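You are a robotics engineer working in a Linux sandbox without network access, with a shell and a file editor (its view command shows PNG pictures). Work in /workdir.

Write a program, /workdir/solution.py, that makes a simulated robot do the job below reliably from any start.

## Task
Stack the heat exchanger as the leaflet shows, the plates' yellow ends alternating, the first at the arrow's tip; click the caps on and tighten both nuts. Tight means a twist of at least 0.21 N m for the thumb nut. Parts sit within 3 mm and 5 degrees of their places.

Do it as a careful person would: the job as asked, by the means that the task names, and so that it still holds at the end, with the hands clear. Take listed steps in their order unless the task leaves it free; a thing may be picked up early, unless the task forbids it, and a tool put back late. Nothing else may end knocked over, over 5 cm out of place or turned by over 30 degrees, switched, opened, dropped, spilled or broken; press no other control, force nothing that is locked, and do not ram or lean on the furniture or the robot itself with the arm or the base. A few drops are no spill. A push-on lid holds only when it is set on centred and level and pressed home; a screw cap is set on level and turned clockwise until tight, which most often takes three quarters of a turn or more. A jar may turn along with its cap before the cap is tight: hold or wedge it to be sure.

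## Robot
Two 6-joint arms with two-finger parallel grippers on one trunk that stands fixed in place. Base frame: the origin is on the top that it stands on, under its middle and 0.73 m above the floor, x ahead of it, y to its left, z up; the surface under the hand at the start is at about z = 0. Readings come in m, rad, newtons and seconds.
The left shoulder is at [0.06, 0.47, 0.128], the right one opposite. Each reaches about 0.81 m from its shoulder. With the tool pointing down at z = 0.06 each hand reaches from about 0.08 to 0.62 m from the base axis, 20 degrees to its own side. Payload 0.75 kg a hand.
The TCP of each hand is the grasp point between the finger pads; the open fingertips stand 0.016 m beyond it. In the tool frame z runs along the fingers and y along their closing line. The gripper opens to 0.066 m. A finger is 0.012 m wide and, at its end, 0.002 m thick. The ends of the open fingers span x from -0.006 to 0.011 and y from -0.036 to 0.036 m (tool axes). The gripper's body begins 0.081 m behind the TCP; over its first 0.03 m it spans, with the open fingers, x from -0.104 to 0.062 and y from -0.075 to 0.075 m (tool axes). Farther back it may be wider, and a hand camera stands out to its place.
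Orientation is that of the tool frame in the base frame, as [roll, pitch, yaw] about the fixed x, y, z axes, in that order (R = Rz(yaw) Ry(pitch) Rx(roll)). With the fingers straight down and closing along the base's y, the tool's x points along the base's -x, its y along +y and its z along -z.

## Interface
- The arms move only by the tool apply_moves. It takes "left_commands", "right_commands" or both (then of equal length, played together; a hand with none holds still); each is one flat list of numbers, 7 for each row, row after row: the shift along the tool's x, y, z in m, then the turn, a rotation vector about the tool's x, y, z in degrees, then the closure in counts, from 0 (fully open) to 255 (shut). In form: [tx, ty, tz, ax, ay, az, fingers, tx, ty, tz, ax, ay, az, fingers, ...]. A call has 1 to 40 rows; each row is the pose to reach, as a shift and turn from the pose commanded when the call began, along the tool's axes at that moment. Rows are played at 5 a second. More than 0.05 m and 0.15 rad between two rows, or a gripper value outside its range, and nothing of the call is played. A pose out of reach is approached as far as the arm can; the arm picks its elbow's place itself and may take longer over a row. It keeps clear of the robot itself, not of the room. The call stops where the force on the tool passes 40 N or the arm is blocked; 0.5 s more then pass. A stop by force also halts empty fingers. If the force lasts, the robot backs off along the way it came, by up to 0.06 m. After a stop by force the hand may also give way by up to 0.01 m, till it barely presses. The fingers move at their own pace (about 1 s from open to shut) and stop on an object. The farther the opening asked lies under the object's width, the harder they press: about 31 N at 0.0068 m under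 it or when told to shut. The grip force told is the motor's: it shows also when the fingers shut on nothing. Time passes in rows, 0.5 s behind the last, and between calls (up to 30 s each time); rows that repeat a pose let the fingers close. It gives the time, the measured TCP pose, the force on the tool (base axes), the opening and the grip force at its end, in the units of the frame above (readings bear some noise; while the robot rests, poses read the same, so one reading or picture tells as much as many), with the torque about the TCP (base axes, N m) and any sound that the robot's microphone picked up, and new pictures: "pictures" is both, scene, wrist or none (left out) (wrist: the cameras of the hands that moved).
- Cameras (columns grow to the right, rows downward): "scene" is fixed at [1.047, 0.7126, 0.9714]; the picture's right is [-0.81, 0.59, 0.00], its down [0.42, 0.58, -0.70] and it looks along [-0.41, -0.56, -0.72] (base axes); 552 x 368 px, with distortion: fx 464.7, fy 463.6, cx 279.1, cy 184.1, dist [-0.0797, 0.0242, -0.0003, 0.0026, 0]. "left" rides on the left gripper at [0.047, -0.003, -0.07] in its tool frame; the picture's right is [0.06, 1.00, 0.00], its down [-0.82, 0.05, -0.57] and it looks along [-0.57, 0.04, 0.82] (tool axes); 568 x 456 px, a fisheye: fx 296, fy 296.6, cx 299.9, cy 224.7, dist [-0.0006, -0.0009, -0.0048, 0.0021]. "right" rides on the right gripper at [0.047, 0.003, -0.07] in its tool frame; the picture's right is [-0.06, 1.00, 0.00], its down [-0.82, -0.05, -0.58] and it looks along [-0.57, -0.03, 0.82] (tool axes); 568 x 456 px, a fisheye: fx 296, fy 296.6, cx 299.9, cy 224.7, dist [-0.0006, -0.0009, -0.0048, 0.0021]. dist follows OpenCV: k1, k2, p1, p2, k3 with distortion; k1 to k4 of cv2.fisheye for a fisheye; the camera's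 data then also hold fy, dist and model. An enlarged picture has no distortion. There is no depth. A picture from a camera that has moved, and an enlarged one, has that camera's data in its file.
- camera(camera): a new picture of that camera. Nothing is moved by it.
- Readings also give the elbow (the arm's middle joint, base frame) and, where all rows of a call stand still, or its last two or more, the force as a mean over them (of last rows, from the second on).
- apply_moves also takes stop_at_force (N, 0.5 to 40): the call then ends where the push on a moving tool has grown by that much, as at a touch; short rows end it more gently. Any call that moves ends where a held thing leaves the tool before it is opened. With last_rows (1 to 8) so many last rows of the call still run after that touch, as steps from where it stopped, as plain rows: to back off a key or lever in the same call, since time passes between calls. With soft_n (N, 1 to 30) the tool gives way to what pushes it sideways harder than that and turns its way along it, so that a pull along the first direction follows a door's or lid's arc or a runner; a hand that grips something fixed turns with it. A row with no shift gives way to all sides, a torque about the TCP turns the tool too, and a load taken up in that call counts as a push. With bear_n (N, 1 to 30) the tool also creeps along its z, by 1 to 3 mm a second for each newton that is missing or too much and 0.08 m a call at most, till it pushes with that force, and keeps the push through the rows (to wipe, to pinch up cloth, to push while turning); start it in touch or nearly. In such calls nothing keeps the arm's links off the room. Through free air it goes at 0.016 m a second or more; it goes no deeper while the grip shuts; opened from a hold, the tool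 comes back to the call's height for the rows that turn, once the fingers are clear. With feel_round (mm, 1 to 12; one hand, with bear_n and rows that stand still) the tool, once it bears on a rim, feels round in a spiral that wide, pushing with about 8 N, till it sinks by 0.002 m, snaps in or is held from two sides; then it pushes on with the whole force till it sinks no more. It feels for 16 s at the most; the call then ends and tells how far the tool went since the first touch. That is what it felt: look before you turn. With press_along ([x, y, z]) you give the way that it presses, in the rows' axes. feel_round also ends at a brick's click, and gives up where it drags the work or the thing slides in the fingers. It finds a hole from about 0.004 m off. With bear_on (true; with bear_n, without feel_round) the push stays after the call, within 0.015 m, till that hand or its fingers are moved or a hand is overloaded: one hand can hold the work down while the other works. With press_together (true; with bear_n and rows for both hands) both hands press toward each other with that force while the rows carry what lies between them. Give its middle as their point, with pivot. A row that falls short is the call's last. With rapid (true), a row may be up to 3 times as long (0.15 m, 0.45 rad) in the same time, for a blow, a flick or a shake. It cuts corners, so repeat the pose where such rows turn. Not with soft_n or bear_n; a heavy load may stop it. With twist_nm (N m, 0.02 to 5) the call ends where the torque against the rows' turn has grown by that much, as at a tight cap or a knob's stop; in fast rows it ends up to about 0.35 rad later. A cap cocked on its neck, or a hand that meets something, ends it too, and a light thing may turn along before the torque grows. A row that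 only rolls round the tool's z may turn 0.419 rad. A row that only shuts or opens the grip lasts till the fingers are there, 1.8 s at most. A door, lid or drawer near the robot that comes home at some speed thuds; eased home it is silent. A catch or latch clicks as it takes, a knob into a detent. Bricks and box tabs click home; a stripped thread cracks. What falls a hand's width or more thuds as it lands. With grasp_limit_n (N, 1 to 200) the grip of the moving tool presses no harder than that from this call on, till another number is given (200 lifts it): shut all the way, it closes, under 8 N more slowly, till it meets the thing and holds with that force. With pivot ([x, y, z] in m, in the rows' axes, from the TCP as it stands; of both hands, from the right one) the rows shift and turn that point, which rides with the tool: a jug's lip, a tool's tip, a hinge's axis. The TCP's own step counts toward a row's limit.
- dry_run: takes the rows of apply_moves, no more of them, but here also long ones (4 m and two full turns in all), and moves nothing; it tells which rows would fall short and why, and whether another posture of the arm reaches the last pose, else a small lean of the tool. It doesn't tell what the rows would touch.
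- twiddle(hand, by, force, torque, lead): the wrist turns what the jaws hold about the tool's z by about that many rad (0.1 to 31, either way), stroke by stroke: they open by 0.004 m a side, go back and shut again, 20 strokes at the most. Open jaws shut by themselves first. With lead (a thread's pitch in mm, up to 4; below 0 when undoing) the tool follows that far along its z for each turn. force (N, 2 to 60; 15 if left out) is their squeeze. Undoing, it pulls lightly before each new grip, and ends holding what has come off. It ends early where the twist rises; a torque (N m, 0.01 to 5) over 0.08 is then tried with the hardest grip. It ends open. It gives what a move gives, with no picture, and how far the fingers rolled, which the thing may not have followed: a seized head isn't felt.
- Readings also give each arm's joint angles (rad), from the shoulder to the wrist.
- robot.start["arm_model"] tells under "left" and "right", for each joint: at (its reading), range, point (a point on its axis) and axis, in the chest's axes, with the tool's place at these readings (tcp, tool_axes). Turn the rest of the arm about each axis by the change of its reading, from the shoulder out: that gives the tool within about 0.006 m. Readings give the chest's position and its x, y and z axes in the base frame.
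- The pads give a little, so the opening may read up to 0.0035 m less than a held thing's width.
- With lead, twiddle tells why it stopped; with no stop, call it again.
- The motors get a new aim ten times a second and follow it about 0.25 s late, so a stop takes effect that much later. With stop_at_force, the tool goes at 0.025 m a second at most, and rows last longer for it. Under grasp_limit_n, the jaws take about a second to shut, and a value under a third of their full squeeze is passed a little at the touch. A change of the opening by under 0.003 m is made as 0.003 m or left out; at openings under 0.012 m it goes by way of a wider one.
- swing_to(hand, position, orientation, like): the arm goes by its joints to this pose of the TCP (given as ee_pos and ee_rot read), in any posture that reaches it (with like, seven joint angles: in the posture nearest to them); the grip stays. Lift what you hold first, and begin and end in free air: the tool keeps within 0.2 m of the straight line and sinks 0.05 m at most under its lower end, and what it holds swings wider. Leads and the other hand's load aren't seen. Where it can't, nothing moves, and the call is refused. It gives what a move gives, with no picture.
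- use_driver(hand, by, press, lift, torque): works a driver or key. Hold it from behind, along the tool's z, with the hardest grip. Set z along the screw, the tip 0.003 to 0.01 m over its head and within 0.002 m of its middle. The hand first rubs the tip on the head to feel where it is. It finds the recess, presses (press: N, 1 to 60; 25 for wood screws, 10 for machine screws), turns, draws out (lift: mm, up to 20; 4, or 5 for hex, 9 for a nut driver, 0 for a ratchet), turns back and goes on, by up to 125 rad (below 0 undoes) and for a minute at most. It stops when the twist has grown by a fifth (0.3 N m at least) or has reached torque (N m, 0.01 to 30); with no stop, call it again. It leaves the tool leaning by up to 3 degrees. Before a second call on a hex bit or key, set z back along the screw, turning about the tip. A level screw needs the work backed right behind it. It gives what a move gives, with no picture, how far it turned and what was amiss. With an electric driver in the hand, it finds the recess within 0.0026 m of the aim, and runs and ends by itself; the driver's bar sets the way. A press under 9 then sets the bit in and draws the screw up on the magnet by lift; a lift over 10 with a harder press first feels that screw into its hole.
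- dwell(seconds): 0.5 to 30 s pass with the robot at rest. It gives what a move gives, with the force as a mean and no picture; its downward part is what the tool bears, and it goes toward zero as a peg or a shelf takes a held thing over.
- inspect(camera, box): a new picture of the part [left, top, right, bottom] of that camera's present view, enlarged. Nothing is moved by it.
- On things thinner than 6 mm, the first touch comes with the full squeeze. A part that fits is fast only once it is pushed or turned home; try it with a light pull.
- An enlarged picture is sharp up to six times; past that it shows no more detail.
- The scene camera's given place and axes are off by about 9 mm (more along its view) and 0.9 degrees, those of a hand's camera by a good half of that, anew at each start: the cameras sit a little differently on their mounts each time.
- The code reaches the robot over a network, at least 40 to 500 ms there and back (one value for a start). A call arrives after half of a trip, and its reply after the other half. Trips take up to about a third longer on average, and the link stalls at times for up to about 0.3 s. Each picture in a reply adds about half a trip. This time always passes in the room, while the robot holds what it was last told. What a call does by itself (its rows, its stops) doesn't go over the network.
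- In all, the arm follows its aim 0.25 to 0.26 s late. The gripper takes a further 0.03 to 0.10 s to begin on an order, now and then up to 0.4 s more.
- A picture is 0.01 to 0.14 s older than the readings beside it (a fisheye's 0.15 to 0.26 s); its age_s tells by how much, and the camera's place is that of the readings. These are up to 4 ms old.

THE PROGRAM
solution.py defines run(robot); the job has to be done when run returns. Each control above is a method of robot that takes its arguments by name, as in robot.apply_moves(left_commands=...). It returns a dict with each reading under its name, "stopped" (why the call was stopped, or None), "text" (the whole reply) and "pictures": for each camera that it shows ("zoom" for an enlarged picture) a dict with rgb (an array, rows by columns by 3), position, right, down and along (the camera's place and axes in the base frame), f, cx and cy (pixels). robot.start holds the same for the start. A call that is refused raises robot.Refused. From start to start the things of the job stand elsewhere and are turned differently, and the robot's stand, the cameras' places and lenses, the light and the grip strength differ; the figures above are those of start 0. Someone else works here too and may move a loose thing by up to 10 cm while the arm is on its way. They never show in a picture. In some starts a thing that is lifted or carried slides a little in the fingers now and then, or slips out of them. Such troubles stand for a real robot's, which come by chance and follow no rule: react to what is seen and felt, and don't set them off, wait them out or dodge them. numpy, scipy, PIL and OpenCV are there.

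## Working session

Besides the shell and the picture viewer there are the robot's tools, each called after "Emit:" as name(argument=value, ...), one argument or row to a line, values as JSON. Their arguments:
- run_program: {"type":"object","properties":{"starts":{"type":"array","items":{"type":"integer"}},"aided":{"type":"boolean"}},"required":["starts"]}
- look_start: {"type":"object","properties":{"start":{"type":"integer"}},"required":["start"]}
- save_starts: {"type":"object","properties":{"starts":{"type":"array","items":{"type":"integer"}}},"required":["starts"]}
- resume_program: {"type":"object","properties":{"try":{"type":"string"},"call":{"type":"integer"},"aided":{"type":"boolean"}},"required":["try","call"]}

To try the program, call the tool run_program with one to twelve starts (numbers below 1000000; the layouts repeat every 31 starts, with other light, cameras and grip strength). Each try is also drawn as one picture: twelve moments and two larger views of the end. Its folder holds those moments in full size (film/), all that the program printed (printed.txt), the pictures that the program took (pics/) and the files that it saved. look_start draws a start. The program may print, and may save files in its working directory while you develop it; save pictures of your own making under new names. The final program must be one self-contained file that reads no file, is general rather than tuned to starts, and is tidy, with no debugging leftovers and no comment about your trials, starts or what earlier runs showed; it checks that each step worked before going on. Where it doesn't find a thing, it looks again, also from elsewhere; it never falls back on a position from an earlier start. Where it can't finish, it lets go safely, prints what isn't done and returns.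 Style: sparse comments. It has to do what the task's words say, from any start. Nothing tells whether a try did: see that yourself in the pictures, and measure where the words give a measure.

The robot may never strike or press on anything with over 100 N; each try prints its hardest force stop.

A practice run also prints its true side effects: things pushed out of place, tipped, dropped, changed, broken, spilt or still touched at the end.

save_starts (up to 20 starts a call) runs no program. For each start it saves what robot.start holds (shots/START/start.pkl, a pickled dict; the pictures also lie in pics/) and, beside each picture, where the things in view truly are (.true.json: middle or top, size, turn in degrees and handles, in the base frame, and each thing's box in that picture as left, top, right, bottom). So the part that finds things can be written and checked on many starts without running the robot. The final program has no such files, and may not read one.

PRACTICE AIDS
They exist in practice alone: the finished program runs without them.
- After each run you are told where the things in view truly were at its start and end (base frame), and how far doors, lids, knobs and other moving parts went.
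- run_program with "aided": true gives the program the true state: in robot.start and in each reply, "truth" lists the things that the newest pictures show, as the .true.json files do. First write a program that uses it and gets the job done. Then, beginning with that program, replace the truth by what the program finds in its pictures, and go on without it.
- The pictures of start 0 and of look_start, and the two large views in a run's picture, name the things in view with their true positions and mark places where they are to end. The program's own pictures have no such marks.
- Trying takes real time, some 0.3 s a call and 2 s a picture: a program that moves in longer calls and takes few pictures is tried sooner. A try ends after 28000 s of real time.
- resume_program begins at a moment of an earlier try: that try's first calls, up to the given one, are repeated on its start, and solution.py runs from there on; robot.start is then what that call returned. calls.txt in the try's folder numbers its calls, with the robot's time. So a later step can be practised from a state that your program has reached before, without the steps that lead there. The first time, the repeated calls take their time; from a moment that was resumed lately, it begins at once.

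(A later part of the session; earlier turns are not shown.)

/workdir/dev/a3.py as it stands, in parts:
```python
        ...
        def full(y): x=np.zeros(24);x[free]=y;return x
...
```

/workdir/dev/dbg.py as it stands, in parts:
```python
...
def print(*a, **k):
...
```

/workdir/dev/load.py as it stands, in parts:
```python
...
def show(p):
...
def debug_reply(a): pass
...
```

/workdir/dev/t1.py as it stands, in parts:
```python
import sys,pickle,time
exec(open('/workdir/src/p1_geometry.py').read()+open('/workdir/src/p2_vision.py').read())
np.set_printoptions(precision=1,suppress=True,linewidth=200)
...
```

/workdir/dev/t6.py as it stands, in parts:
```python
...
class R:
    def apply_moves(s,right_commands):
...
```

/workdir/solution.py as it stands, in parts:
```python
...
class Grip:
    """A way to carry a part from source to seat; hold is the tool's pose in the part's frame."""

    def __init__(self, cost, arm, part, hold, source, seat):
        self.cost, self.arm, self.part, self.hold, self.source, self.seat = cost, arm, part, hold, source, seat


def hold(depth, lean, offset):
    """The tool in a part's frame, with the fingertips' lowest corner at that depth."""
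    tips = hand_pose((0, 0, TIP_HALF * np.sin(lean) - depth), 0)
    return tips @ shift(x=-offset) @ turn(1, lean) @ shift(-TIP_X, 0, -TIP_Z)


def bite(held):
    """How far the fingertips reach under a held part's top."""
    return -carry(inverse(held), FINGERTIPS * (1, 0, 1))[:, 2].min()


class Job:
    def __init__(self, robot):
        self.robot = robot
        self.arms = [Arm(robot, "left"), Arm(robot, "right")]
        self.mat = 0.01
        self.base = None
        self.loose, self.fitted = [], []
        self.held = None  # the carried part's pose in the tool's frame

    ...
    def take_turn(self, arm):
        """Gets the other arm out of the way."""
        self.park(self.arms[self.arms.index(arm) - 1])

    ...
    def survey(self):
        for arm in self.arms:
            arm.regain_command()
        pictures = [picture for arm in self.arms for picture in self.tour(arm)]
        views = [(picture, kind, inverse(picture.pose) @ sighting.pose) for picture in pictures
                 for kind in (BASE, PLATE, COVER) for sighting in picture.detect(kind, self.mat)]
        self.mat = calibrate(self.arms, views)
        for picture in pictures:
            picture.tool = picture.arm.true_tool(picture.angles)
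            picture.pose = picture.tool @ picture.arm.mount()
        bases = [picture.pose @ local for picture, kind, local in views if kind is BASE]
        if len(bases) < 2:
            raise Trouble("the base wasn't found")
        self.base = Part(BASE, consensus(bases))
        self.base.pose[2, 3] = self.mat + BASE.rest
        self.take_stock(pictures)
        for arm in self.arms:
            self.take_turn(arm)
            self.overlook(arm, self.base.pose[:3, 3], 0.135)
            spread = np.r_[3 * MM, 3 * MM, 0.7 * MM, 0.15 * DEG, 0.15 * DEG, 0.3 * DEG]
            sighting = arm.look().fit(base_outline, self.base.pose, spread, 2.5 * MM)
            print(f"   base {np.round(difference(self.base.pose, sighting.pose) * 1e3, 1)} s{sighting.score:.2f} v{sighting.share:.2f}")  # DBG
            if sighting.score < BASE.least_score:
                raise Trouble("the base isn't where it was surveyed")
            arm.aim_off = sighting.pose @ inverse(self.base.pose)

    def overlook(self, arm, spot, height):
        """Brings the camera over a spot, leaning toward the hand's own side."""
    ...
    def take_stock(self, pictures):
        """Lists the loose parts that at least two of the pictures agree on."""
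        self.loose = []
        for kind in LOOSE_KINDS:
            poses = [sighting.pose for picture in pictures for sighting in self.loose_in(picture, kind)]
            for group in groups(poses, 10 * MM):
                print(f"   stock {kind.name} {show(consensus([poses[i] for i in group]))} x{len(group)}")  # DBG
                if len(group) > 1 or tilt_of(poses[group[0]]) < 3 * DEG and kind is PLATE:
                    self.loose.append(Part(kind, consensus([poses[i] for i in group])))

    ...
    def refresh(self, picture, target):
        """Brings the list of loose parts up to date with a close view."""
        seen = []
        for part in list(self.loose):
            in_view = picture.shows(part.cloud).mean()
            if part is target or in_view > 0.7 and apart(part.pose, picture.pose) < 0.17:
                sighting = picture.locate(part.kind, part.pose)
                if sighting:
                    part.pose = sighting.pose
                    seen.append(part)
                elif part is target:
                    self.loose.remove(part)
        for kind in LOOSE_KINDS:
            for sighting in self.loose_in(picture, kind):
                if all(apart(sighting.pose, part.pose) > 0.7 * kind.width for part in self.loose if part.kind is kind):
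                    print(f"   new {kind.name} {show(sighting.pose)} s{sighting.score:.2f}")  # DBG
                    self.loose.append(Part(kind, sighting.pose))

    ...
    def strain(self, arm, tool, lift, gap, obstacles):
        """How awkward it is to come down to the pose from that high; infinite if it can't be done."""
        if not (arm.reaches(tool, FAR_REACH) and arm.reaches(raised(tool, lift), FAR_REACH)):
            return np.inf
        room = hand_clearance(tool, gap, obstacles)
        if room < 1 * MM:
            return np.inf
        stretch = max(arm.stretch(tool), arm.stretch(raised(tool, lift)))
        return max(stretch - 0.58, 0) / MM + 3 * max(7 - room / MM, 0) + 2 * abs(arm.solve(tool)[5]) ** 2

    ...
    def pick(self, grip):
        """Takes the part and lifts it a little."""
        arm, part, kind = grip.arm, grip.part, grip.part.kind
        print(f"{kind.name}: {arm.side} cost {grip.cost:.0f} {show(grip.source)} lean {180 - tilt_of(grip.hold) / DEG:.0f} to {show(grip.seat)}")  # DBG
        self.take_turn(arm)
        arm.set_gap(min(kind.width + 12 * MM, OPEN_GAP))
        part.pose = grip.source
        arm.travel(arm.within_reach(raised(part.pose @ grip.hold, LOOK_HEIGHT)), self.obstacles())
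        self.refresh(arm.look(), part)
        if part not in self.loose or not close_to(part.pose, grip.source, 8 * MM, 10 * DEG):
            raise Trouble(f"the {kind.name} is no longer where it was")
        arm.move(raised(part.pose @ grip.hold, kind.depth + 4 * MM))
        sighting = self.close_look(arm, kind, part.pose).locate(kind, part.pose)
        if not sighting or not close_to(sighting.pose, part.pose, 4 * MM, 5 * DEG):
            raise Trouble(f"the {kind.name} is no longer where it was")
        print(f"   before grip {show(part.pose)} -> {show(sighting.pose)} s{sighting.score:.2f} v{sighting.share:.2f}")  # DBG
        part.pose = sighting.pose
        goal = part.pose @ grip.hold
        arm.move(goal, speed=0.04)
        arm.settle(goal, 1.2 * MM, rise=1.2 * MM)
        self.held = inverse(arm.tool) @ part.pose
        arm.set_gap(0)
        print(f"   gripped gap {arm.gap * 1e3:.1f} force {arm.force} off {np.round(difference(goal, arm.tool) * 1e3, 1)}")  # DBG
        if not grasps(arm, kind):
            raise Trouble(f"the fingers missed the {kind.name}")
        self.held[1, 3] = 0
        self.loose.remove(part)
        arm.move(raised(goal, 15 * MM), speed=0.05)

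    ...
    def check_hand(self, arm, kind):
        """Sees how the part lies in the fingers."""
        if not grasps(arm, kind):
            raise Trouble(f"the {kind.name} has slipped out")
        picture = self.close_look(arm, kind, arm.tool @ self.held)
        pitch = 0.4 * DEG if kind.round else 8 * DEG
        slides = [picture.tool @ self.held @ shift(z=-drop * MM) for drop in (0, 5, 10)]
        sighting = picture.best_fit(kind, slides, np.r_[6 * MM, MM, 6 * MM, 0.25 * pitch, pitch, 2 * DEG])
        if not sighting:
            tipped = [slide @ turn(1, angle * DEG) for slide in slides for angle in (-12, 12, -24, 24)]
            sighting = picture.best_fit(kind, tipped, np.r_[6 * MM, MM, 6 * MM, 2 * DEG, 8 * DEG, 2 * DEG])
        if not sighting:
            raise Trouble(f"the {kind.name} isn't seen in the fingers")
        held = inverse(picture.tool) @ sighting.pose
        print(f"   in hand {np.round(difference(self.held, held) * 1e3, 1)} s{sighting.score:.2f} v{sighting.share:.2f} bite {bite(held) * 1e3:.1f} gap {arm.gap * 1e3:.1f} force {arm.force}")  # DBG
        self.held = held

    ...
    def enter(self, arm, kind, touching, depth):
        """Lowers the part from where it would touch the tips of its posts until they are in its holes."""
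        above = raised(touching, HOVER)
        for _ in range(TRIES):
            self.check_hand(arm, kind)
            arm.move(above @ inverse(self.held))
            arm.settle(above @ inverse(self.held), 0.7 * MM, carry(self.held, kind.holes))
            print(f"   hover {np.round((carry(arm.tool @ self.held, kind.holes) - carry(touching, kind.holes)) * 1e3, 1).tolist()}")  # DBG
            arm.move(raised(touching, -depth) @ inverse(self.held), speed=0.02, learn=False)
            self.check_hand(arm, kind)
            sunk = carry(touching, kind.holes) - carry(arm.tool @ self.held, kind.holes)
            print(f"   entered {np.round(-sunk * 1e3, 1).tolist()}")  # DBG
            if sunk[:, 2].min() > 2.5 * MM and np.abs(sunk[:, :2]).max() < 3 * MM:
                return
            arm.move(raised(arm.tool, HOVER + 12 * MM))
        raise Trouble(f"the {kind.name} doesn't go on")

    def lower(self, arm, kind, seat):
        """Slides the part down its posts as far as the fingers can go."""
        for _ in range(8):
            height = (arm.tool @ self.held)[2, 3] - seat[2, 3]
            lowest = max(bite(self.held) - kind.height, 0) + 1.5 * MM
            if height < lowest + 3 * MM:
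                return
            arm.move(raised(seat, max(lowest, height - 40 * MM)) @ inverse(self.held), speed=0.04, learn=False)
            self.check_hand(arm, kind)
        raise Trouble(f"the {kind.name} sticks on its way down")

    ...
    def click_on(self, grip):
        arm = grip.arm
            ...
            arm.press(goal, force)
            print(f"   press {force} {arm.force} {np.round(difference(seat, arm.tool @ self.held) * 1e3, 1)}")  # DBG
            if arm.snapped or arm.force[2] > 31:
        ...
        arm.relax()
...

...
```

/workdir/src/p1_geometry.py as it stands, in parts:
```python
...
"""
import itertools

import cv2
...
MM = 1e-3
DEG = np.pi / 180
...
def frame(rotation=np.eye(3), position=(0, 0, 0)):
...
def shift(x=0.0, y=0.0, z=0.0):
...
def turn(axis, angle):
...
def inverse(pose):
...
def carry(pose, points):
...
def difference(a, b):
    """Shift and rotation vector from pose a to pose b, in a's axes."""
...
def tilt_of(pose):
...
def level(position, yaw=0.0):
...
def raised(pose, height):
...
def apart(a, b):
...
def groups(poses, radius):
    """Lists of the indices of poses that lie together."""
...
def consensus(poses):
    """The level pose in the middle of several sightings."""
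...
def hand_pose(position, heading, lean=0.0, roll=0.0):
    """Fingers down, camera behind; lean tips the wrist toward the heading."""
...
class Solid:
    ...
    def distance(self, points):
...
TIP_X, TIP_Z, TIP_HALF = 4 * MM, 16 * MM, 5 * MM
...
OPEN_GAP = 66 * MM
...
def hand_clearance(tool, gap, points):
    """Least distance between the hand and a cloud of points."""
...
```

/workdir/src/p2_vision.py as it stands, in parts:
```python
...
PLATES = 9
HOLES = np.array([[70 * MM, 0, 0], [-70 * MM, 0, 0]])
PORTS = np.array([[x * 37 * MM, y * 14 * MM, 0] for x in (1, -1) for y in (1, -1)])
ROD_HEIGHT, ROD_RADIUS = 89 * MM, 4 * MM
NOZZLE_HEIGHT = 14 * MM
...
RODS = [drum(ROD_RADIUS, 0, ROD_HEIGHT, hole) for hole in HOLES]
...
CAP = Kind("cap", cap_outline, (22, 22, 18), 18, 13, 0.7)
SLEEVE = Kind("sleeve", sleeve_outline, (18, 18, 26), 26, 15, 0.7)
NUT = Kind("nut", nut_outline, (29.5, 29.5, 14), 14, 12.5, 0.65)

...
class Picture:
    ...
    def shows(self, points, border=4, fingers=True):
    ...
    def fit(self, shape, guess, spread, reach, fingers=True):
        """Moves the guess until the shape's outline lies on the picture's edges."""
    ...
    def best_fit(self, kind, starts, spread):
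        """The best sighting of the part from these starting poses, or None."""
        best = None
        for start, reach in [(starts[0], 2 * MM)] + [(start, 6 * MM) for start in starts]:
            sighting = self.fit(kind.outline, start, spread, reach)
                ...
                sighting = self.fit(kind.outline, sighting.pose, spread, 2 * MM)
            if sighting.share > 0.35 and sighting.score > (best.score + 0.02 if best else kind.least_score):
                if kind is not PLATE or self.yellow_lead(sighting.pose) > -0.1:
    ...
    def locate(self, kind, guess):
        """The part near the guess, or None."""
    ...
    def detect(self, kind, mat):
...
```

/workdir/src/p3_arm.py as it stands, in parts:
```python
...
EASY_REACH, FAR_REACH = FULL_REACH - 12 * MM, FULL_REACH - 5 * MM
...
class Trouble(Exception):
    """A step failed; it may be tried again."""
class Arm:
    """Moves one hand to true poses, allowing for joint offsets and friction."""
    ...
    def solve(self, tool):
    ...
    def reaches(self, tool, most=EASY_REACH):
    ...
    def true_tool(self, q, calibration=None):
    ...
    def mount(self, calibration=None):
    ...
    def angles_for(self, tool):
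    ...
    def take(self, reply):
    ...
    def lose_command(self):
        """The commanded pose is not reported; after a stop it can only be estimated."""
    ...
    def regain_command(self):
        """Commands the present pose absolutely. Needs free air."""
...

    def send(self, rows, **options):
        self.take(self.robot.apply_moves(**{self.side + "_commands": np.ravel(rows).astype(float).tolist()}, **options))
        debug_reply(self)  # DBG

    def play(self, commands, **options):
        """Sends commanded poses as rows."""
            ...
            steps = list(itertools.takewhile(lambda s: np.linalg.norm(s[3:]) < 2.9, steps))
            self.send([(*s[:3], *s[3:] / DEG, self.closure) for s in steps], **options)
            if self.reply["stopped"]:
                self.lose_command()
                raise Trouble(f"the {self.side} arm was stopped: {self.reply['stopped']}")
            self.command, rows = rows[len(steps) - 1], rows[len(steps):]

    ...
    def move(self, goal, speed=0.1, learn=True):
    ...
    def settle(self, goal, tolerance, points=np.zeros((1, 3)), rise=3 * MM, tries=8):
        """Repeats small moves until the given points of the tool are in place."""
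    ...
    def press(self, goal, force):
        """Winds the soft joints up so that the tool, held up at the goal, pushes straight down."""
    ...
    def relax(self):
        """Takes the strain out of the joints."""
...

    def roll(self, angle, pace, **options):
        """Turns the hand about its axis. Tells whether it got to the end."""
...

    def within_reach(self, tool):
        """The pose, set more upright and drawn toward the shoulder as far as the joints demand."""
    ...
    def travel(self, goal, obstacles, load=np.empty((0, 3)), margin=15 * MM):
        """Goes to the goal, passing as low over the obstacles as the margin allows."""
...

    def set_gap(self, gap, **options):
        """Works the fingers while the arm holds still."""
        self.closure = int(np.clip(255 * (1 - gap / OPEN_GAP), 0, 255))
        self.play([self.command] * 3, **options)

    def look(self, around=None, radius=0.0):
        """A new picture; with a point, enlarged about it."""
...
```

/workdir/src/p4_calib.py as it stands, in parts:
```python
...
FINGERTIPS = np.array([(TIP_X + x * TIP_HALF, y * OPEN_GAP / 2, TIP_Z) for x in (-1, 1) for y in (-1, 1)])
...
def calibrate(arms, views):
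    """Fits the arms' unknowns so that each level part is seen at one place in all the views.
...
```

View /tmp/m.png

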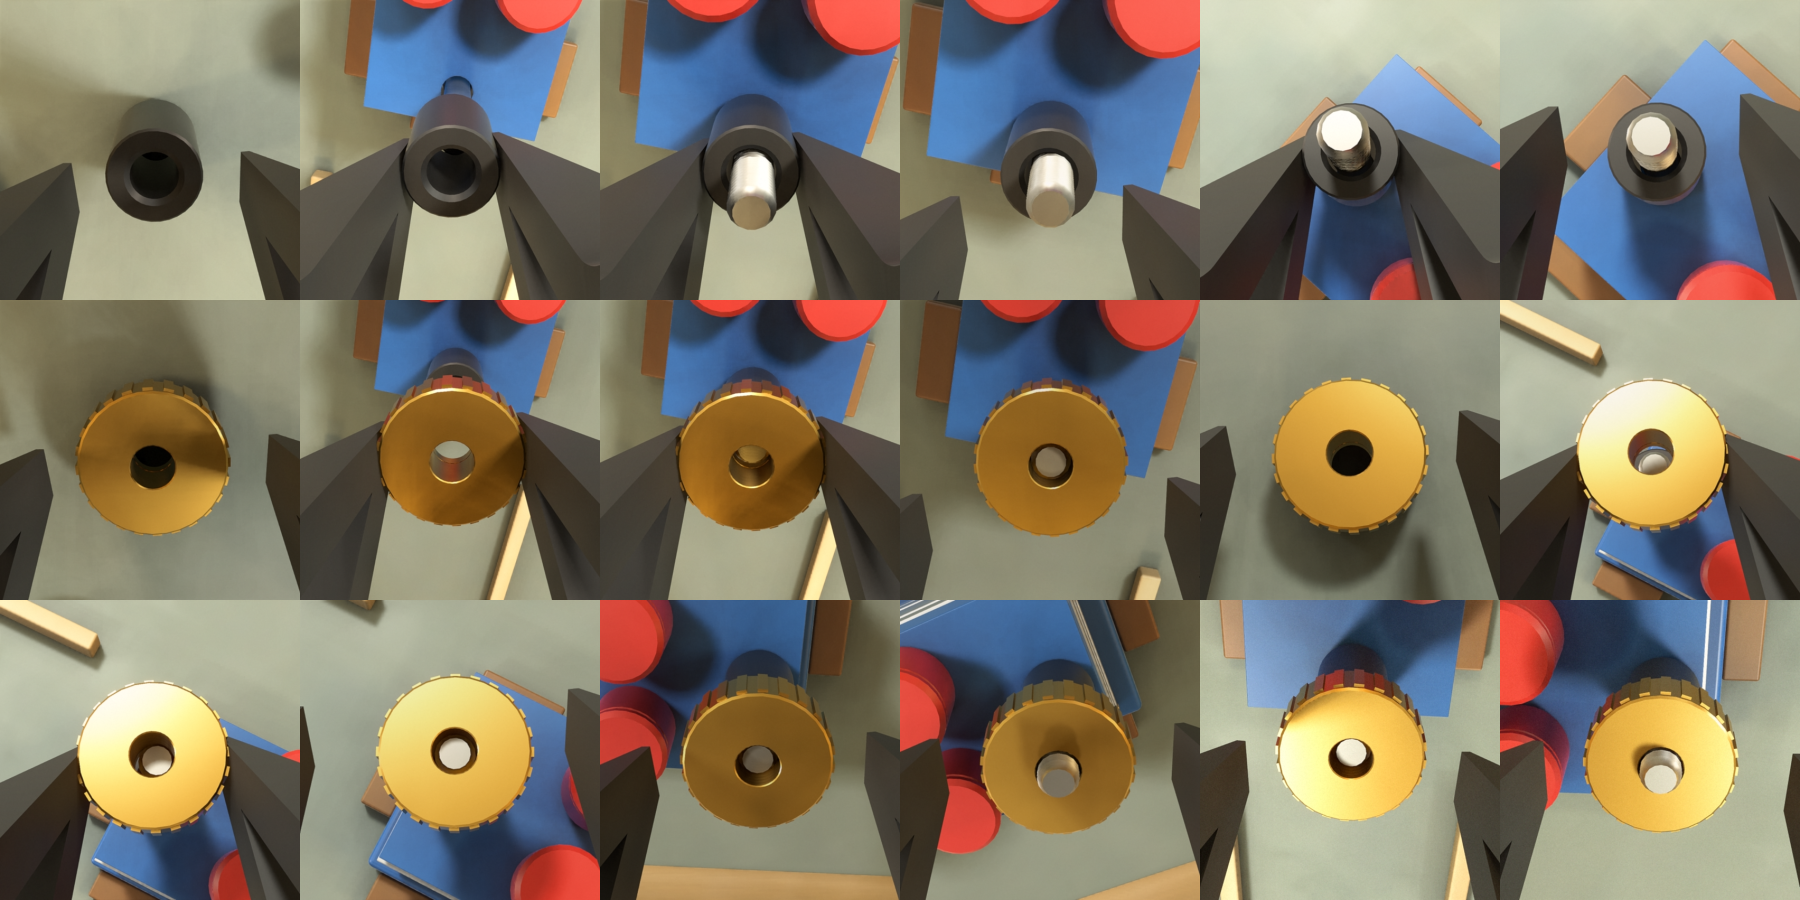

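```bash
cd /workdir && cp -r src /tmp/src_bak_$(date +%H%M) && cat > src/p5_job.py <<'E'

# ---------------------------------------------------------------- the job

# Views over the left half of the work area: TCP, heading, lean and roll. The right hand mirrors them.
LOOKOUTS = (((0.42, 0.42, 0.17), 0, 15, 0), ((0.46, 0.42, 0.17), -90, 0, 0), ((0.46, 0.26, 0.17), -90, 0, 0),
            ((0.46, 0.12, 0.17), -90, -12, 0), ((0.43, 0.24, 0.16), -45, 0, 15), ((0.44, 0.28, 0.16), 0, 25, 0),
            ((0.43, 0.28, 0.16), 45, 0, -15), ((0.42, 0.04, 0.16), 90, 25, 0), ((0.52, 0.20, 0.16), 90, 30, 0),
            ((0.46, 0.30, 0.16), 150, -10, 0), ((0.45, 0.33, 0.16), 90, 10, 0))
PARKING = (0.38, 0.42, 0.2)
LOOSE_KINDS = (PLATE, COVER, CAP, SLEEVE, NUT)
LOOK_HEIGHT = 45 * MM
HOVER = 7 * MM
TRIES = 5

STACK_HEIGHT = PLATES * PLATE.height + COVER.height
NUT_LOOSE = ROD_HEIGHT + 5 * MM  # a nut's top over the base where its thread begins to bite
NUT_TIGHT = STACK_HEIGHT + SLEEVE.height + NUT.height
THREAD_PITCH = 1.25 * MM
STROKE = 4.8
TIGHT_TWIST = 0.25  # what the wrist reads, with its own friction, at a twist of 0.21 N m

# The leaflet's order: each part and its seat in the base's frame.
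SEATS = ([(PLATE, level((0, 0, (layer + 1) * PLATE.height), layer * np.pi)) for layer in range(PLATES)]
         + [(COVER, shift(z=STACK_HEIGHT))]
         + [(CAP, level(port + (STACK_HEIGHT + CAP.height) * Z)) for port in PORTS]
         + [(SLEEVE, level(hole + (STACK_HEIGHT + SLEEVE.height) * Z)) for hole in HOLES]
         + [(NUT, level(hole + NUT_LOOSE * Z)) for hole in HOLES])


class Part:
    def __init__(self, kind, pose, seen=1):
        self.kind, self.pose, self.seen = kind, pose, seen
        self.tight = False

    @property
    def cloud(self):
        return carry(self.pose, self.kind.cloud)


class Grip:
    """A way to carry a part from source to seat; hold is the tool's pose in the part's frame."""

    def __init__(self, cost, arm, part, hold, source, seat):
        self.cost, self.arm, self.part, self.hold, self.source, self.seat = cost, arm, part, hold, source, seat


def hold(depth, lean, offset):
    """The tool in a part's frame, with the fingertips' lowest corner at that depth."""
    tips = hand_pose((0, 0, TIP_HALF * np.sin(abs(lean)) - depth), 0)
    return tips @ shift(x=-offset) @ turn(1, lean) @ shift(-TIP_X, 0, -TIP_Z)


def bite(held):
    """How far the fingertips reach under a held part's top."""
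    return -carry(inverse(held), FINGERTIPS * (1, 0, 1))[:, 2].min()


def grasps(arm, kind):
    return abs(arm.gap - kind.width + 1.5 * MM) < 3.5 * MM


def close_to(a, b, distance, angle):
    step = difference(a, b)
    return np.linalg.norm(step[:3]) < distance and np.linalg.norm(step[3:]) < angle


class Job:
    def __init__(self, robot):
        self.robot = robot
        self.arms = [Arm(robot, "left"), Arm(robot, "right")]
        self.arm = self.arms[0]  # the one whose turn it is
        self.mat = 0.01
        self.base = None
        self.loose, self.fitted = [], []
        self.grip = None  # of the part that was taken and isn't fitted yet
        self.held = None  # its pose in the tool's frame, while it is in the fingers

    # ---- knowing the table

    def seat(self, ahead=0):
        return self.base.pose @ SEATS[len(self.fitted) + ahead][1]

    def needed(self, kind):
        return sum(other is kind for other, _ in SEATS[len(self.fitted):])

    def supply(self, kind):
        """The loose parts of a kind; where too many were seen, the surest."""
        return sorted((part for part in self.loose if part.kind is kind), key=lambda part: -part.seen)[:self.needed(kind)]

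    def missing(self):
        return [kind for kind in LOOSE_KINDS if len(self.supply(kind)) < self.needed(kind)]

    def obstacles(self, without=None):
        clouds = [part.cloud for part in self.loose + self.fitted if part is not without]
        if self.base:
            x, y, _ = self.base.pose[:3, 3]
            leaflet = [(x - 0.13 - z / 2, y + side, z) for z in np.arange(0, 0.28, 0.02) for side in np.arange(-0.26, 0.2, 0.02)]
            clouds += [self.base.cloud, leaflet]
        return np.vstack(clouds or [[(0, 0, 0)]])

    def park(self, arm):
        goal = hand_pose(np.multiply(PARKING, (1, arm.sign, 1)), 0)
        if np.linalg.norm(arm.tool[:3, 3] - goal[:3, 3]) > 0.06:
            arm.travel(goal, self.obstacles(), margin=30 * MM)

    def take_turn(self, arm):
        """Gets the other arm out of the way."""
        self.park(self.arms[self.arms.index(arm) - 1])
        self.arm = arm

    def tour(self, arm):
        self.take_turn(arm)
        arm.set_gap(OPEN_GAP)
        for position, heading, lean, roll in LOOKOUTS:
            goal = hand_pose(np.multiply(position, (1, arm.sign, 1)), arm.sign * heading * DEG, lean * DEG, arm.sign * roll * DEG)
            arm.travel(arm.within_reach(goal), self.obstacles())
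            yield arm.look()

    def survey(self):
        """Calibrates the arms and finds the base and the parts."""
        for arm in self.arms:
            arm.regain_command()
        pictures = [picture for arm in self.arms for picture in self.tour(arm)]
        views = [(picture, kind, inverse(picture.pose) @ sighting.pose) for picture in pictures
                 for kind in (BASE, PLATE, COVER) for sighting in picture.detect(kind, self.mat)]
        self.mat = calibrate(self.arms, views)
        for picture in pictures:
            picture.tool = picture.arm.true_tool(picture.angles)
            picture.pose = picture.tool @ picture.arm.mount()
        bases = [picture.pose @ local for picture, kind, local in views if kind is BASE]
        if len(bases) < 2:
            raise Trouble("the base wasn't found")
        self.base = Part(BASE, consensus(bases))
        self.base.pose[2, 3] = self.mat + BASE.rest
        self.take_stock(pictures)
        for arm in self.arms[::-1]:
            self.overlook(arm)
            spread = np.r_[3 * MM, 3 * MM, 0.7 * MM, 0.15 * DEG, 0.15 * DEG, 0.3 * DEG]
            sighting = arm.look().fit(base_outline, self.base.pose, spread, 2.5 * MM)
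            print(f"   base {np.round(difference(self.base.pose, sighting.pose) * 1e3, 1)} s{sighting.score:.2f} v{sighting.share:.2f}")  # DBG
            if sighting.score < BASE.least_score:
                raise Trouble("the base isn't where it was surveyed")
            arm.aim_off = sighting.pose @ inverse(self.base.pose)

    def overlook(self, arm):
        """Brings the camera over the base, leaning toward the hand's own side."""
        self.take_turn(arm)
        x, y, z = self.base.pose[:3, 3]
        goal = hand_pose((x, y + arm.sign * 10 * MM, z + ROD_HEIGHT + 22 * MM + TIP_Z), arm.sign * 90 * DEG, 24 * DEG)
        arm.travel(arm.within_reach(goal), self.obstacles(), margin=10 * MM)

    def take_stock(self, pictures):
        self.loose = []
        for kind in LOOSE_KINDS:
            poses = [sighting.pose for picture in pictures for sighting in self.loose_in(picture, kind)]
            for group in groups(poses, 10 * MM):
                print(f"   stock {kind.name} {show(consensus([poses[i] for i in group]))} x{len(group)}")  # DBG2
                if len(self.supply(kind)) < self.needed(kind):
                    self.loose.append(Part(kind, consensus([poses[i] for i in group]), len(group)))
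            print(f"   stock {kind.name} {[len(group) for group in groups(poses, 10 * MM)]}")  # DBG

    def loose_in(self, picture, kind):
        return [sighting for sighting in picture.detect(kind, self.mat)
                if BASE.solid.distance(carry(inverse(self.base.pose), sighting.pose[:3, 3]) * (1, 1, 0) - 5 * MM * Z) > 0
                and -3 * MM < sighting.pose[2, 3] - self.mat - kind.height < 25 * MM]

    def refresh(self, picture, target=None):
        """Brings the list of loose parts up to date with a picture."""
        for part in list(self.loose):
            if part is target or picture.shows(part.cloud).mean() > 0.7 and apart(part.pose, picture.pose) < 0.17:
                sighting = picture.locate(part.kind, part.pose)
                if sighting:
                    print(f"   refresh {part.kind.name} {show(part.pose)} -> {show(sighting.pose)} s{sighting.score:.2f} v{sighting.share:.2f}")  # DBG2
                    part.pose, part.seen = sighting.pose, part.seen + 1
                elif part is target:
                    self.loose.remove(part)
        for kind in LOOSE_KINDS:
            for sighting in self.loose_in(picture, kind) if self.needed(kind) else []:
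                if all(apart(sighting.pose, part.pose) > 0.7 * kind.width for part in self.loose if part.kind is kind):
                    print(f"   new {kind.name} {show(sighting.pose)} s{sighting.score:.2f}")  # DBG
                    self.loose.append(Part(kind, sighting.pose))

    def search(self):
        """Looks round until every part is accounted for."""
        for arm in sorted(self.arms, key=lambda arm: arm is not self.arm):
            for picture in self.tour(arm):
                self.refresh(picture)
                if not self.missing():
                    return
        raise Trouble(f"a {self.missing()[0].name} can't be found")

    def close_look(self, kind, pose):
        """A picture of a part, enlarged if it is small, that allows for the rods and what is fitted."""
        arm = self.arm
        picture = arm.look(pose[:3, 3] - kind.height / 3 * Z, 28 * MM) if kind.round else arm.look()
        picture.screens = [(rod, arm.aim_off @ self.base.pose) for rod in RODS if kind.round]
        picture.screens += [(part.kind.solid, arm.aim_off @ part.pose) for part in self.fitted
                            if part.kind.round and apart(part.pose, pose) > 10 * MM]
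        return picture

    def sits(self, kind, seat):
        """Whether the hand's camera shows the part lying in its seat."""
        seat = self.arm.aim_off @ seat
        sighting = self.close_look(kind, seat).locate(kind, seat)
        print(f"   placed {sighting and np.round(difference(seat, sighting.pose) * 1e3, 1)} {sighting and round(sighting.score, 2)}")  # DBG
        return bool(sighting) and close_to(seat, sighting.pose, 3.5 * MM, 3 * DEG)

    # ---- planning

    def strain(self, arm, tool, lift, gap, obstacles):
        """How awkward it is to come down to the pose from that high; infinite if it can't be done."""
        if not (arm.reaches(tool, FAR_REACH) and arm.reaches(raised(tool, lift), FAR_REACH)):
            return np.inf
        room = hand_clearance(tool, gap, obstacles)
        if room < 1 * MM:
            return np.inf
        stretch = max(arm.stretch(tool), arm.stretch(raised(tool, lift)))
        return max(stretch - 0.58, 0) / MM + 3 * max(7 - room / MM, 0) + 2 * abs(arm.solve(tool)[5]) ** 2

    def touching(self, kind, seat):
        """The part's pose where it meets the tips of the posts that it goes on."""
        return raised(seat, NOZZLE_HEIGHT if kind is CAP else self.base.pose[2, 3] + ROD_HEIGHT + kind.height - seat[2, 3])

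    def grips(self, parts, seat):
        """The best grip for each part that can be brought down on the seat."""
        kind, best = parts[0].kind, {}
        spins = [turn(2, angle * DEG) for angle in range(0, 360, 15 if kind.round else 180)]
        offsets = [0] if kind.round else [0, 10 * MM, 20 * MM]
        around = {part: self.obstacles(without=part) for part in parts}
        release = raised(seat, max(kind.depth - kind.height, 0) + 1.5 * MM)
        lift = self.touching(kind, seat)[2, 3] + HOVER + 3 * MM * kind.round - release[2, 3]
        for arm, lean, offset in itertools.product(self.arms, np.arange(0, 44, 4) * DEG, offsets):
            tool = hold(kind.depth, lean, offset)
            placing = np.array([self.strain(arm, release @ spin @ tool, lift, kind.width + 4 * MM, around[parts[0]]) for spin in spins])
            if np.isinf(placing).all():
                continue
            for part in parts:
                tool = hold(min(kind.depth, part.pose[2, 3] - self.mat - 0.5 * MM), lean, offset)
                picking = np.array([self.strain(arm, part.pose @ spin @ tool, 25 * MM, kind.width + 10 * MM, around[part])
                                    for spin in spins])
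                i, j = (np.argmin(picking + placing),) * 2 if kind is PLATE else (picking.argmin(), placing.argmin())
                cost = picking[i] + placing[j] + 0.7 * lean / DEG + 0.6 * abs(offset) / MM
                if cost < (best[part].cost if part in best else np.inf):
                    best[part] = (Grip(cost, arm, part, spins[i] @ tool, part.pose, seat) if kind is PLATE else
                                  Grip(cost, arm, part, tool, part.pose @ spins[i], seat @ spins[j]))
        return best

    def choose(self, kind):
        """The grip for the next seat that leaves the easiest work for the later ones."""
        parts = self.supply(kind)
        options = [self.grips(parts, self.seat(ahead)) for ahead in range(len(parts))]
        costs = [[option[part].cost * (1 - 0.01 * ahead) if part in option else 1e3 * (1 + (ahead == 0)) for part in parts]
                 for ahead, option in enumerate(options)]
        grip = options[0].get(parts[linear_sum_assignment(costs)[1][0]])
        if not grip:
            raise Trouble(f"no {kind.name} can be brought to its seat")
        return grip

    # ---- handling

    def pick(self, grip):
        """Takes the part and lifts it a little."""
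        arm, part, kind = grip.arm, grip.part, grip.part.kind
        print(f"{kind.name} {len(self.fitted)}: {arm.side} cost {grip.cost:.0f} {show(grip.source)} lean {180 - tilt_of(grip.hold) / DEG:.0f} t={arm.reply['time_s']}")  # DBG
        self.take_turn(arm)
        arm.set_gap(min(kind.width + 12 * MM, OPEN_GAP))
        part.pose = grip.source
        arm.travel(arm.within_reach(raised(part.pose @ grip.hold, LOOK_HEIGHT)), self.obstacles())
        self.refresh(arm.look(), part)
        if part not in self.loose or not close_to(part.pose, grip.source, 8 * MM, 10 * DEG):
            raise Trouble(f"the {kind.name} is no longer where it was")
        arm.move(raised(part.pose @ grip.hold, kind.depth + 4 * MM))
        sighting = self.close_look(kind, part.pose).locate(kind, part.pose)
        if not sighting or not close_to(sighting.pose, part.pose, 4 * MM, 5 * DEG):
            self.loose.remove(part)
            raise Trouble(f"the {kind.name} is no longer where it was")
        print(f"   before grip {show(part.pose)} -> {show(sighting.pose)} s{sighting.score:.2f} v{sighting.share:.2f}")  # DBG
        grip.source = part.pose = sighting.pose
        goal = part.pose @ grip.hold
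        arm.move(goal, speed=0.04)
        arm.settle(goal, 1.2 * MM, rise=1.2 * MM)
        held = inverse(arm.tool) @ part.pose
        arm.set_gap(0)
        print(f"   gripped gap {arm.gap * 1e3:.1f} force {arm.force} off {np.round(difference(goal, arm.tool) * 1e3, 1)}")  # DBG
        if not grasps(arm, kind):
            raise Trouble(f"the fingers missed the {kind.name}")
        held[1, 3] = 0
        self.grip, self.held = grip, held
        self.loose.remove(part)
        arm.move(raised(goal, 15 * MM), speed=0.05)

    def check_hand(self):
        """Sees how the part lies in the fingers."""
        arm, kind = self.arm, self.grip.part.kind
        if not grasps(arm, kind):
            raise Trouble(f"the {kind.name} has slipped out")
        picture = self.close_look(kind, arm.tool @ self.held)
        pitch = 0.4 * DEG if kind.round else 8 * DEG
        slides = [picture.tool @ self.held @ shift(z=-drop * MM) for drop in (0, 5, 10)]
        sighting = picture.best_fit(kind, slides, np.r_[6 * MM, MM, 6 * MM, 0.25 * pitch, pitch, 2 * DEG])
        if not sighting:
            tipped = [slide @ turn(1, angle * DEG) for slide in slides for angle in (-12, 12, -24, 24)]
            sighting = picture.best_fit(kind, tipped, np.r_[6 * MM, MM, 6 * MM, 2 * DEG, 8 * DEG, 2 * DEG])
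        if not sighting:
            raise Trouble(f"the {kind.name} isn't seen in the fingers")
        held = inverse(picture.tool) @ sighting.pose
        print(f"   in hand {np.round(difference(self.held, held) * 1e3, 1)} s{sighting.score:.2f} v{sighting.share:.2f} bite {bite(held) * 1e3:.1f} gap {arm.gap * 1e3:.1f} force {arm.force}")  # DBG
        self.held = held

    def bring(self, pose):
        load = carry(self.held, self.grip.part.kind.cloud)
        self.arm.travel(self.arm.within_reach(pose @ inverse(self.held)), self.obstacles(), load)

    def enter(self, seat):
        """Lowers the part until the tips of its posts are in its holes."""
        arm, kind = self.arm, self.grip.part.kind
        touching = self.touching(kind, seat)
        above = raised(touching, HOVER)
        for _ in range(3):
            self.check_hand()
            arm.move(above @ inverse(self.held))
            arm.settle(above @ inverse(self.held), 0.7 * MM, carry(self.held, kind.holes))
            print(f"   hover {np.round((carry(arm.tool @ self.held, kind.holes) - carry(touching, kind.holes)) * 1e3, 1).tolist()}")  # DBG
            arm.move(raised(touching, -8 * MM) @ inverse(self.held), speed=0.02, learn=False)
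            self.check_hand()
            sunk = carry(touching, kind.holes) - carry(arm.tool @ self.held, kind.holes)
            print(f"   entered {np.round(-sunk * 1e3, 1).tolist()}")  # DBG
            if sunk[:, 2].min() > 2.5 * MM and np.abs(sunk[:, :2]).max() < 3 * MM:
                return
            arm.move(raised(arm.tool, HOVER + 12 * MM))
        raise Trouble(f"the {kind.name} doesn't go on")

    def lower(self, seat):
        """Slides the part down its posts as far as the fingers can go."""
        arm, kind = self.arm, self.grip.part.kind
        for _ in range(8):
            height = (arm.tool @ self.held)[2, 3] - seat[2, 3]
            lowest = max(bite(self.held) - kind.height, 0) + 1.5 * MM
            if height < lowest + 3 * MM:
                return
            arm.move(raised(seat, max(lowest, height - 40 * MM)) @ inverse(self.held), speed=0.04, learn=False)
            self.check_hand()
        raise Trouble(f"the {kind.name} sticks on its way down")

    def let_go(self, kind):
        self.arm.set_gap(min(kind.width + 8 * MM, OPEN_GAP) if kind.round else OPEN_GAP)
        self.held = None
        self.arm.move(raised(self.arm.tool, 35 * MM))

    def cap_seat(self, seat):
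        """The held cap's seat, corrected for the cover's play on the rods."""
        cover = self.fitted[PLATES].pose
        picture = self.close_look(COVER, cover)
        picture.screens.append((CAP.solid, picture.tool @ self.held))
        spread = np.r_[MM, MM, 0.7 * MM, 0.15 * DEG, 0.15 * DEG, 0.5 * DEG]
        sighting = picture.fit(cover_outline, self.arm.aim_off @ cover, spread, 2.5 * MM)
        print(f"   cover {np.round(difference(self.arm.aim_off @ cover, sighting.pose) * 1e3, 1)} s{sighting.score:.2f} v{sighting.share:.2f}")  # DBG
        return (sighting.pose @ inverse(cover) if sighting.score > 0.5 else self.arm.aim_off) @ seat

    def click_home(self, seat):
        arm, goal = self.arm, seat @ inverse(self.held)
        arm.move(goal, speed=0.02, learn=False)
        for force in range(5, 55, 5):
            arm.press(goal, force)
            print(f"   press {force} {arm.force} {np.round(difference(seat, arm.tool @ self.held) * 1e3, 1)}")  # DBG
            if arm.snapped or arm.force[2] > 31:
                break
        arm.relax()
        if not arm.snapped:
            raise Trouble("the cap doesn't click")

    def fit_next(self):
        """Fetches the next part and puts it in its seat."""
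        kind = SEATS[len(self.fitted)][0]
        if not self.supply(kind):
            self.search()
        grip = self.choose(kind)
        self.pick(grip)
        seat = self.arm.aim_off @ grip.seat
        self.bring(raised(self.touching(kind, seat), HOVER + 6 * MM))
        if kind is CAP:
            seat, self.arm.snapped = self.cap_seat(grip.seat), False
        self.enter(seat)
        if kind is CAP:
            self.click_home(seat)
        elif kind is not NUT:
            self.lower(seat)
        self.let_go(kind)
        if not self.sits(kind, grip.seat):
            raise Trouble(f"the {kind.name} isn't in its seat")
        self.fitted.append(Part(kind, self.seat()))
        self.grip = None

    # ---- the nuts

    def nut_hold(self, arm, pose):
        """The upright hand round a nut, turned back for a stroke."""
        goal = level(pose[:3, 3]) @ hold(11 * MM, 0, -TIP_X)
        return goal @ turn(2, -STROKE / 2 - arm.angles_for(goal)[5])

    def find_nut(self, pose):
        picture = self.close_look(NUT, pose)
        picture.screens = []
        sighting = picture.best_fit(NUT, [pose, raised(pose, 4 * MM)], np.r_[4 * MM, 4 * MM, 6 * MM, np.full(3, DEG)])
        print(f"   nut {sighting and show(sighting.pose)} {sighting and round(sighting.score, 2)} over base {sighting and round((sighting.pose[2, 3] - self.base.pose[2, 3]) * 1e3, 1)}")  # DBG
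        if not sighting:
            raise Trouble("the nut isn't seen on its rod")
        return sighting.pose

    def tighten(self, nut):
        """Screws a nut down stroke by stroke, until it is tight and goes no farther."""
        arm = min(self.arms, key=lambda arm: arm.stretch(self.nut_hold(arm, nut.pose)))
        self.take_turn(arm)
        arm.set_gap(NUT.width + 8 * MM)
        arm.travel(raised(self.nut_hold(arm, arm.aim_off @ nut.pose), 20 * MM), self.obstacles(), margin=8 * MM)
        pose = self.find_nut(arm.aim_off @ nut.pose)
        arm.move(self.nut_hold(arm, pose), speed=0.03)
        floor = (arm.aim_off @ self.base.pose)[2, 3] + NUT_TIGHT
        twists = []
        for _ in range(14):
            arm.settle(self.nut_hold(arm, pose), 0.8 * MM, rise=1.5 * MM)
            arm.set_gap(0)
            arm.relax()
            if not grasps(arm, NUT):
                raise Trouble("the fingers missed the nut")
            stalled, pose[:2, 3] = self.stroke(twists)
            arm.relax()
            arm.set_gap(50 * MM)
            if stalled:
                break
            arm.roll(-STROKE, 0.41)
            pose[2, 3] = max(floor, pose[2, 3] - THREAD_PITCH * STROKE / (2 * np.pi))
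        arm.move(raised(arm.tool, 25 * MM))
        nut.pose[2, 3] = self.find_nut(pose)[2, 3]
        if not stalled or max(twists) < TIGHT_TWIST or nut.pose[2, 3] > floor + 4.5 * MM:
            raise Trouble("the nut isn't tight")
        nut.tight = True

    def stroke(self, twists):
        """Turns the gripped nut, in steps that shrink as the twist grows.

        Tells whether the nut stalled, and the middle that the hand went round.
        """
        arm, left, track = self.arm, STROKE, [self.arm.tool]
        while left > 0.05:
            step = min(left, np.clip((TIGHT_TWIST - max(twists[-3:], default=1)) / 0.1, 0.12, 1.6))
            arm.roll(step, 0.3)
            left -= step
            twists.append(arm.twist)
            walked = apart(track[-1], arm.tool) > 0.7 * MM + 2.5 * MM * step  # the pads roll on a nut that stands
            print(f"   turn {step:.2f} twist {arm.twist:.2f} walk {apart(track[-1], arm.tool) * 1e3:.1f} gap {arm.gap * 1e3:.1f} z {(arm.tool[2, 3] - self.base.pose[2, 3]) * 1e3:.1f} force {np.round(arm.force)}")  # DBG
            track.append(arm.tool)
            if arm.twist > 1.5 * TIGHT_TWIST or walked and max(twists) > 0.2 or sum(t > TIGHT_TWIST for t in twists) > 30:
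                return True, track[0][:2, 3]
            if not grasps(arm, NUT):
                raise Trouble("the nut slid out of the fingers")
        return False, (np.max(track, axis=0) + np.min(track, axis=0))[:2, 3] / 2

    # ---- after trouble

    def put_back(self):
        """Returns the part in the hand to where it was taken."""
        arm, grip, kind = self.arm, self.grip, self.grip.part.kind
        pose = arm.tool @ self.held
        if apart(pose, self.base.pose) < 0.1:
            arm.move(raised(arm.tool, max(self.base.pose[2, 3] + ROD_HEIGHT + kind.height + 12 * MM - pose[2, 3], 0)), speed=0.03)
        arm.regain_command()
        self.bring(raised(grip.source, 15 * MM))
        with contextlib.suppress(Trouble):
            self.check_hand()
        arm.move(grip.source @ inverse(self.held), speed=0.02, learn=False)
        self.loose.append(Part(kind, grip.source, grip.part.seen))
        self.grip = None
        self.let_go(kind)

    def clear_hands(self):
        arm = self.arm
        if self.held is not None and arm.gap > 3 * MM and not (self.grip.part.kind is CAP and arm.snapped):
            self.put_back()
        if arm.closure == 255 and arm.gap > 3 * MM:
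            arm.set_gap(arm.gap + 10 * MM)
        self.held = None
        arm.move(arm.within_reach(raised(arm.tool, np.clip(0.18 - arm.tool[2, 3], 0, 50 * MM))))
        for arm in self.arms:
            if not arm.in_step:
                arm.regain_command()

    def recover(self):
        """Empties the hands and finds out how things lie now."""
        self.clear_hands()
        if not self.base or len(self.fitted) == len(SEATS):
            return
        self.arm.set_gap(OPEN_GAP)
        self.refresh(self.arm.look())
        debug_state(self, "cleared")  # DBG
        if self.grip:
            kind = self.grip.part.kind
            if self.missing():
                self.overlook(self.arm)
                if self.sits(kind, self.seat()):
                    self.fitted.append(Part(kind, self.seat()))
            self.grip = None
        if self.missing():
            self.search()

    # ---- the whole

    def next_step(self):
        """What is to be done next, and a way to do it."""
        if not self.surveyed:
            return "finding the parts", self.survey
        if len(self.fitted) < len(SEATS):
            return f"fitting part {len(self.fitted) + 1} of {len(SEATS)}, a {SEATS[len(self.fitted)][0].name}", self.fit_next
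        for nut in self.fitted[-2:]:
            if not nut.tight:
                return "tightening the nuts", lambda: self.tighten(nut)
        return None, None

    def work(self):
        failures = 0
        while self.next_step()[0]:
            try:
                if failures:
                    self.recover()
                self.next_step()[1]()
                failures = 0
                debug_state(self, "done")  # DBG
            except Trouble as trouble:
                failures += 1
                debug_trouble(self, trouble)  # DBG
                if failures > TRIES:
                    print(f"Not done: {self.next_step()[0]}, and all after it, as {trouble}.")
                    return

    def withdraw(self):
        for _ in range(3):
            with contextlib.suppress(Trouble):
                self.clear_hands()
                for arm in self.arms:
                    self.park(arm)
                return


def run(robot):
    job = Job(robot)
    try:
        job.work()
    finally:
        job.withdraw()
E
python3 - <<'E'
import re
p='/workdir/src/p5_job.py';s=open(p).read()
s=s.replace("""        self.base = None
        self.loose""","""        self.base, self.surveyed = None, False
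        self.loose""")
s=s.replace("""            arm.aim_off = sighting.pose @ inverse(self.base.pose)
""","""            arm.aim_off = sighting.pose @ inverse(self.base.pose)
        self.surveyed = True
""")
s=s.replace("if not self.base or len(self.fitted) == len(SEATS):","if not self.surveyed or len(self.fitted) == len(SEATS):")
open(p,'w').write(s)
p='/workdir/src/p1_geometry.py';s=open(p).read()
s=s.replace("import itertools\n","import contextlib\nimport itertools\n");open(p,'w').write(s)
p='/workdir/src/p2_vision.py';s=open(p).read()
s=s.replace("""        best = None
        for start, reach""","""        best, least_score = None, kind.least_score if self.fisheye else 0.5
        for start, reach""").replace("(best.score + 0.02 if best else kind.least_score)","(best.score + 0.02 if best else least_score)")
s=s.replace("(29.5, 29.5, 14), 14, 12.5, 0.65)","(29.5, 29.5, 14), 14, 12.5, 0.6)")
open(p,'w').write(s)
p='/workdir/src/p3_arm.py';s=open(p).read()
old=s[s.index("    def roll(self"):s.index("    def within_reach")]
s=s.replace(old,'''    def roll(self, angle, pace):
        """Turns the hand about its axis by that much a row."""
        count = int(abs(angle) / pace) + 1
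        self.send([(0, 0, 0, 0, 0, angle * min(k + 1, count) / count / DEG, self.closure) for k in range(count + 1)])
        self.command = self.command @ turn(2, angle)

''')
s=s.replace('''    def send(self, rows, **options):
        self.take(self.robot.apply_moves(**{self.side + "_commands": np.ravel(rows).astype(float).tolist()}, **options))
        debug_reply(self)  # DBG

    def play(self, commands, **options):''','''    def send(self, rows):
        try:
            self.take(self.robot.apply_moves(**{self.side + "_commands": np.ravel(rows).astype(float).tolist()}))
        except self.robot.Refused as refusal:
            raise Trouble(f"a move of the {self.side} arm was refused: {refusal}") from None
        debug_reply(self)  # DBG
        if self.reply["stopped"]:
            self.lose_command()
            raise Trouble(f"the {self.side} arm was {self.reply['stopped']}")

    def play(self, commands):''')
s=s.replace('''self.closure) for s in steps], **options)
            if self.reply["stopped"]:
                self.lose_command()
                raise Trouble(f"the {self.side} arm was stopped: {self.reply['stopped']}")
''','''self.closure) for s in steps])
''')
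s=s.replace("def set_gap(self, gap, **options):","def set_gap(self, gap):").replace("self.play([self.command] * 3, **options)","self.play([self.command] * 3)")
open(p,'w').write(s)
E
grep -n "lose_command" -A3 src/p3_arm.py | sed -n 1,14p
```

```text
33:        self.lose_command()
34-
35-    def forward(self, q):
36-        upper = (turn(2, q[0]) @ turn(1, q[1]))[:3, :3]
--
91:    def lose_command(self):
92-        """The commanded pose is not reported; after a stop it can only be estimated."""
93-        self.command, self.in_step = self.forward(self.angles - self.lag.mean(0)), False
94-
--
113:            self.lose_command()
114-            raise Trouble(f"the {self.side} arm was {self.reply['stopped']}")
115-
116-    def play(self, commands):
```

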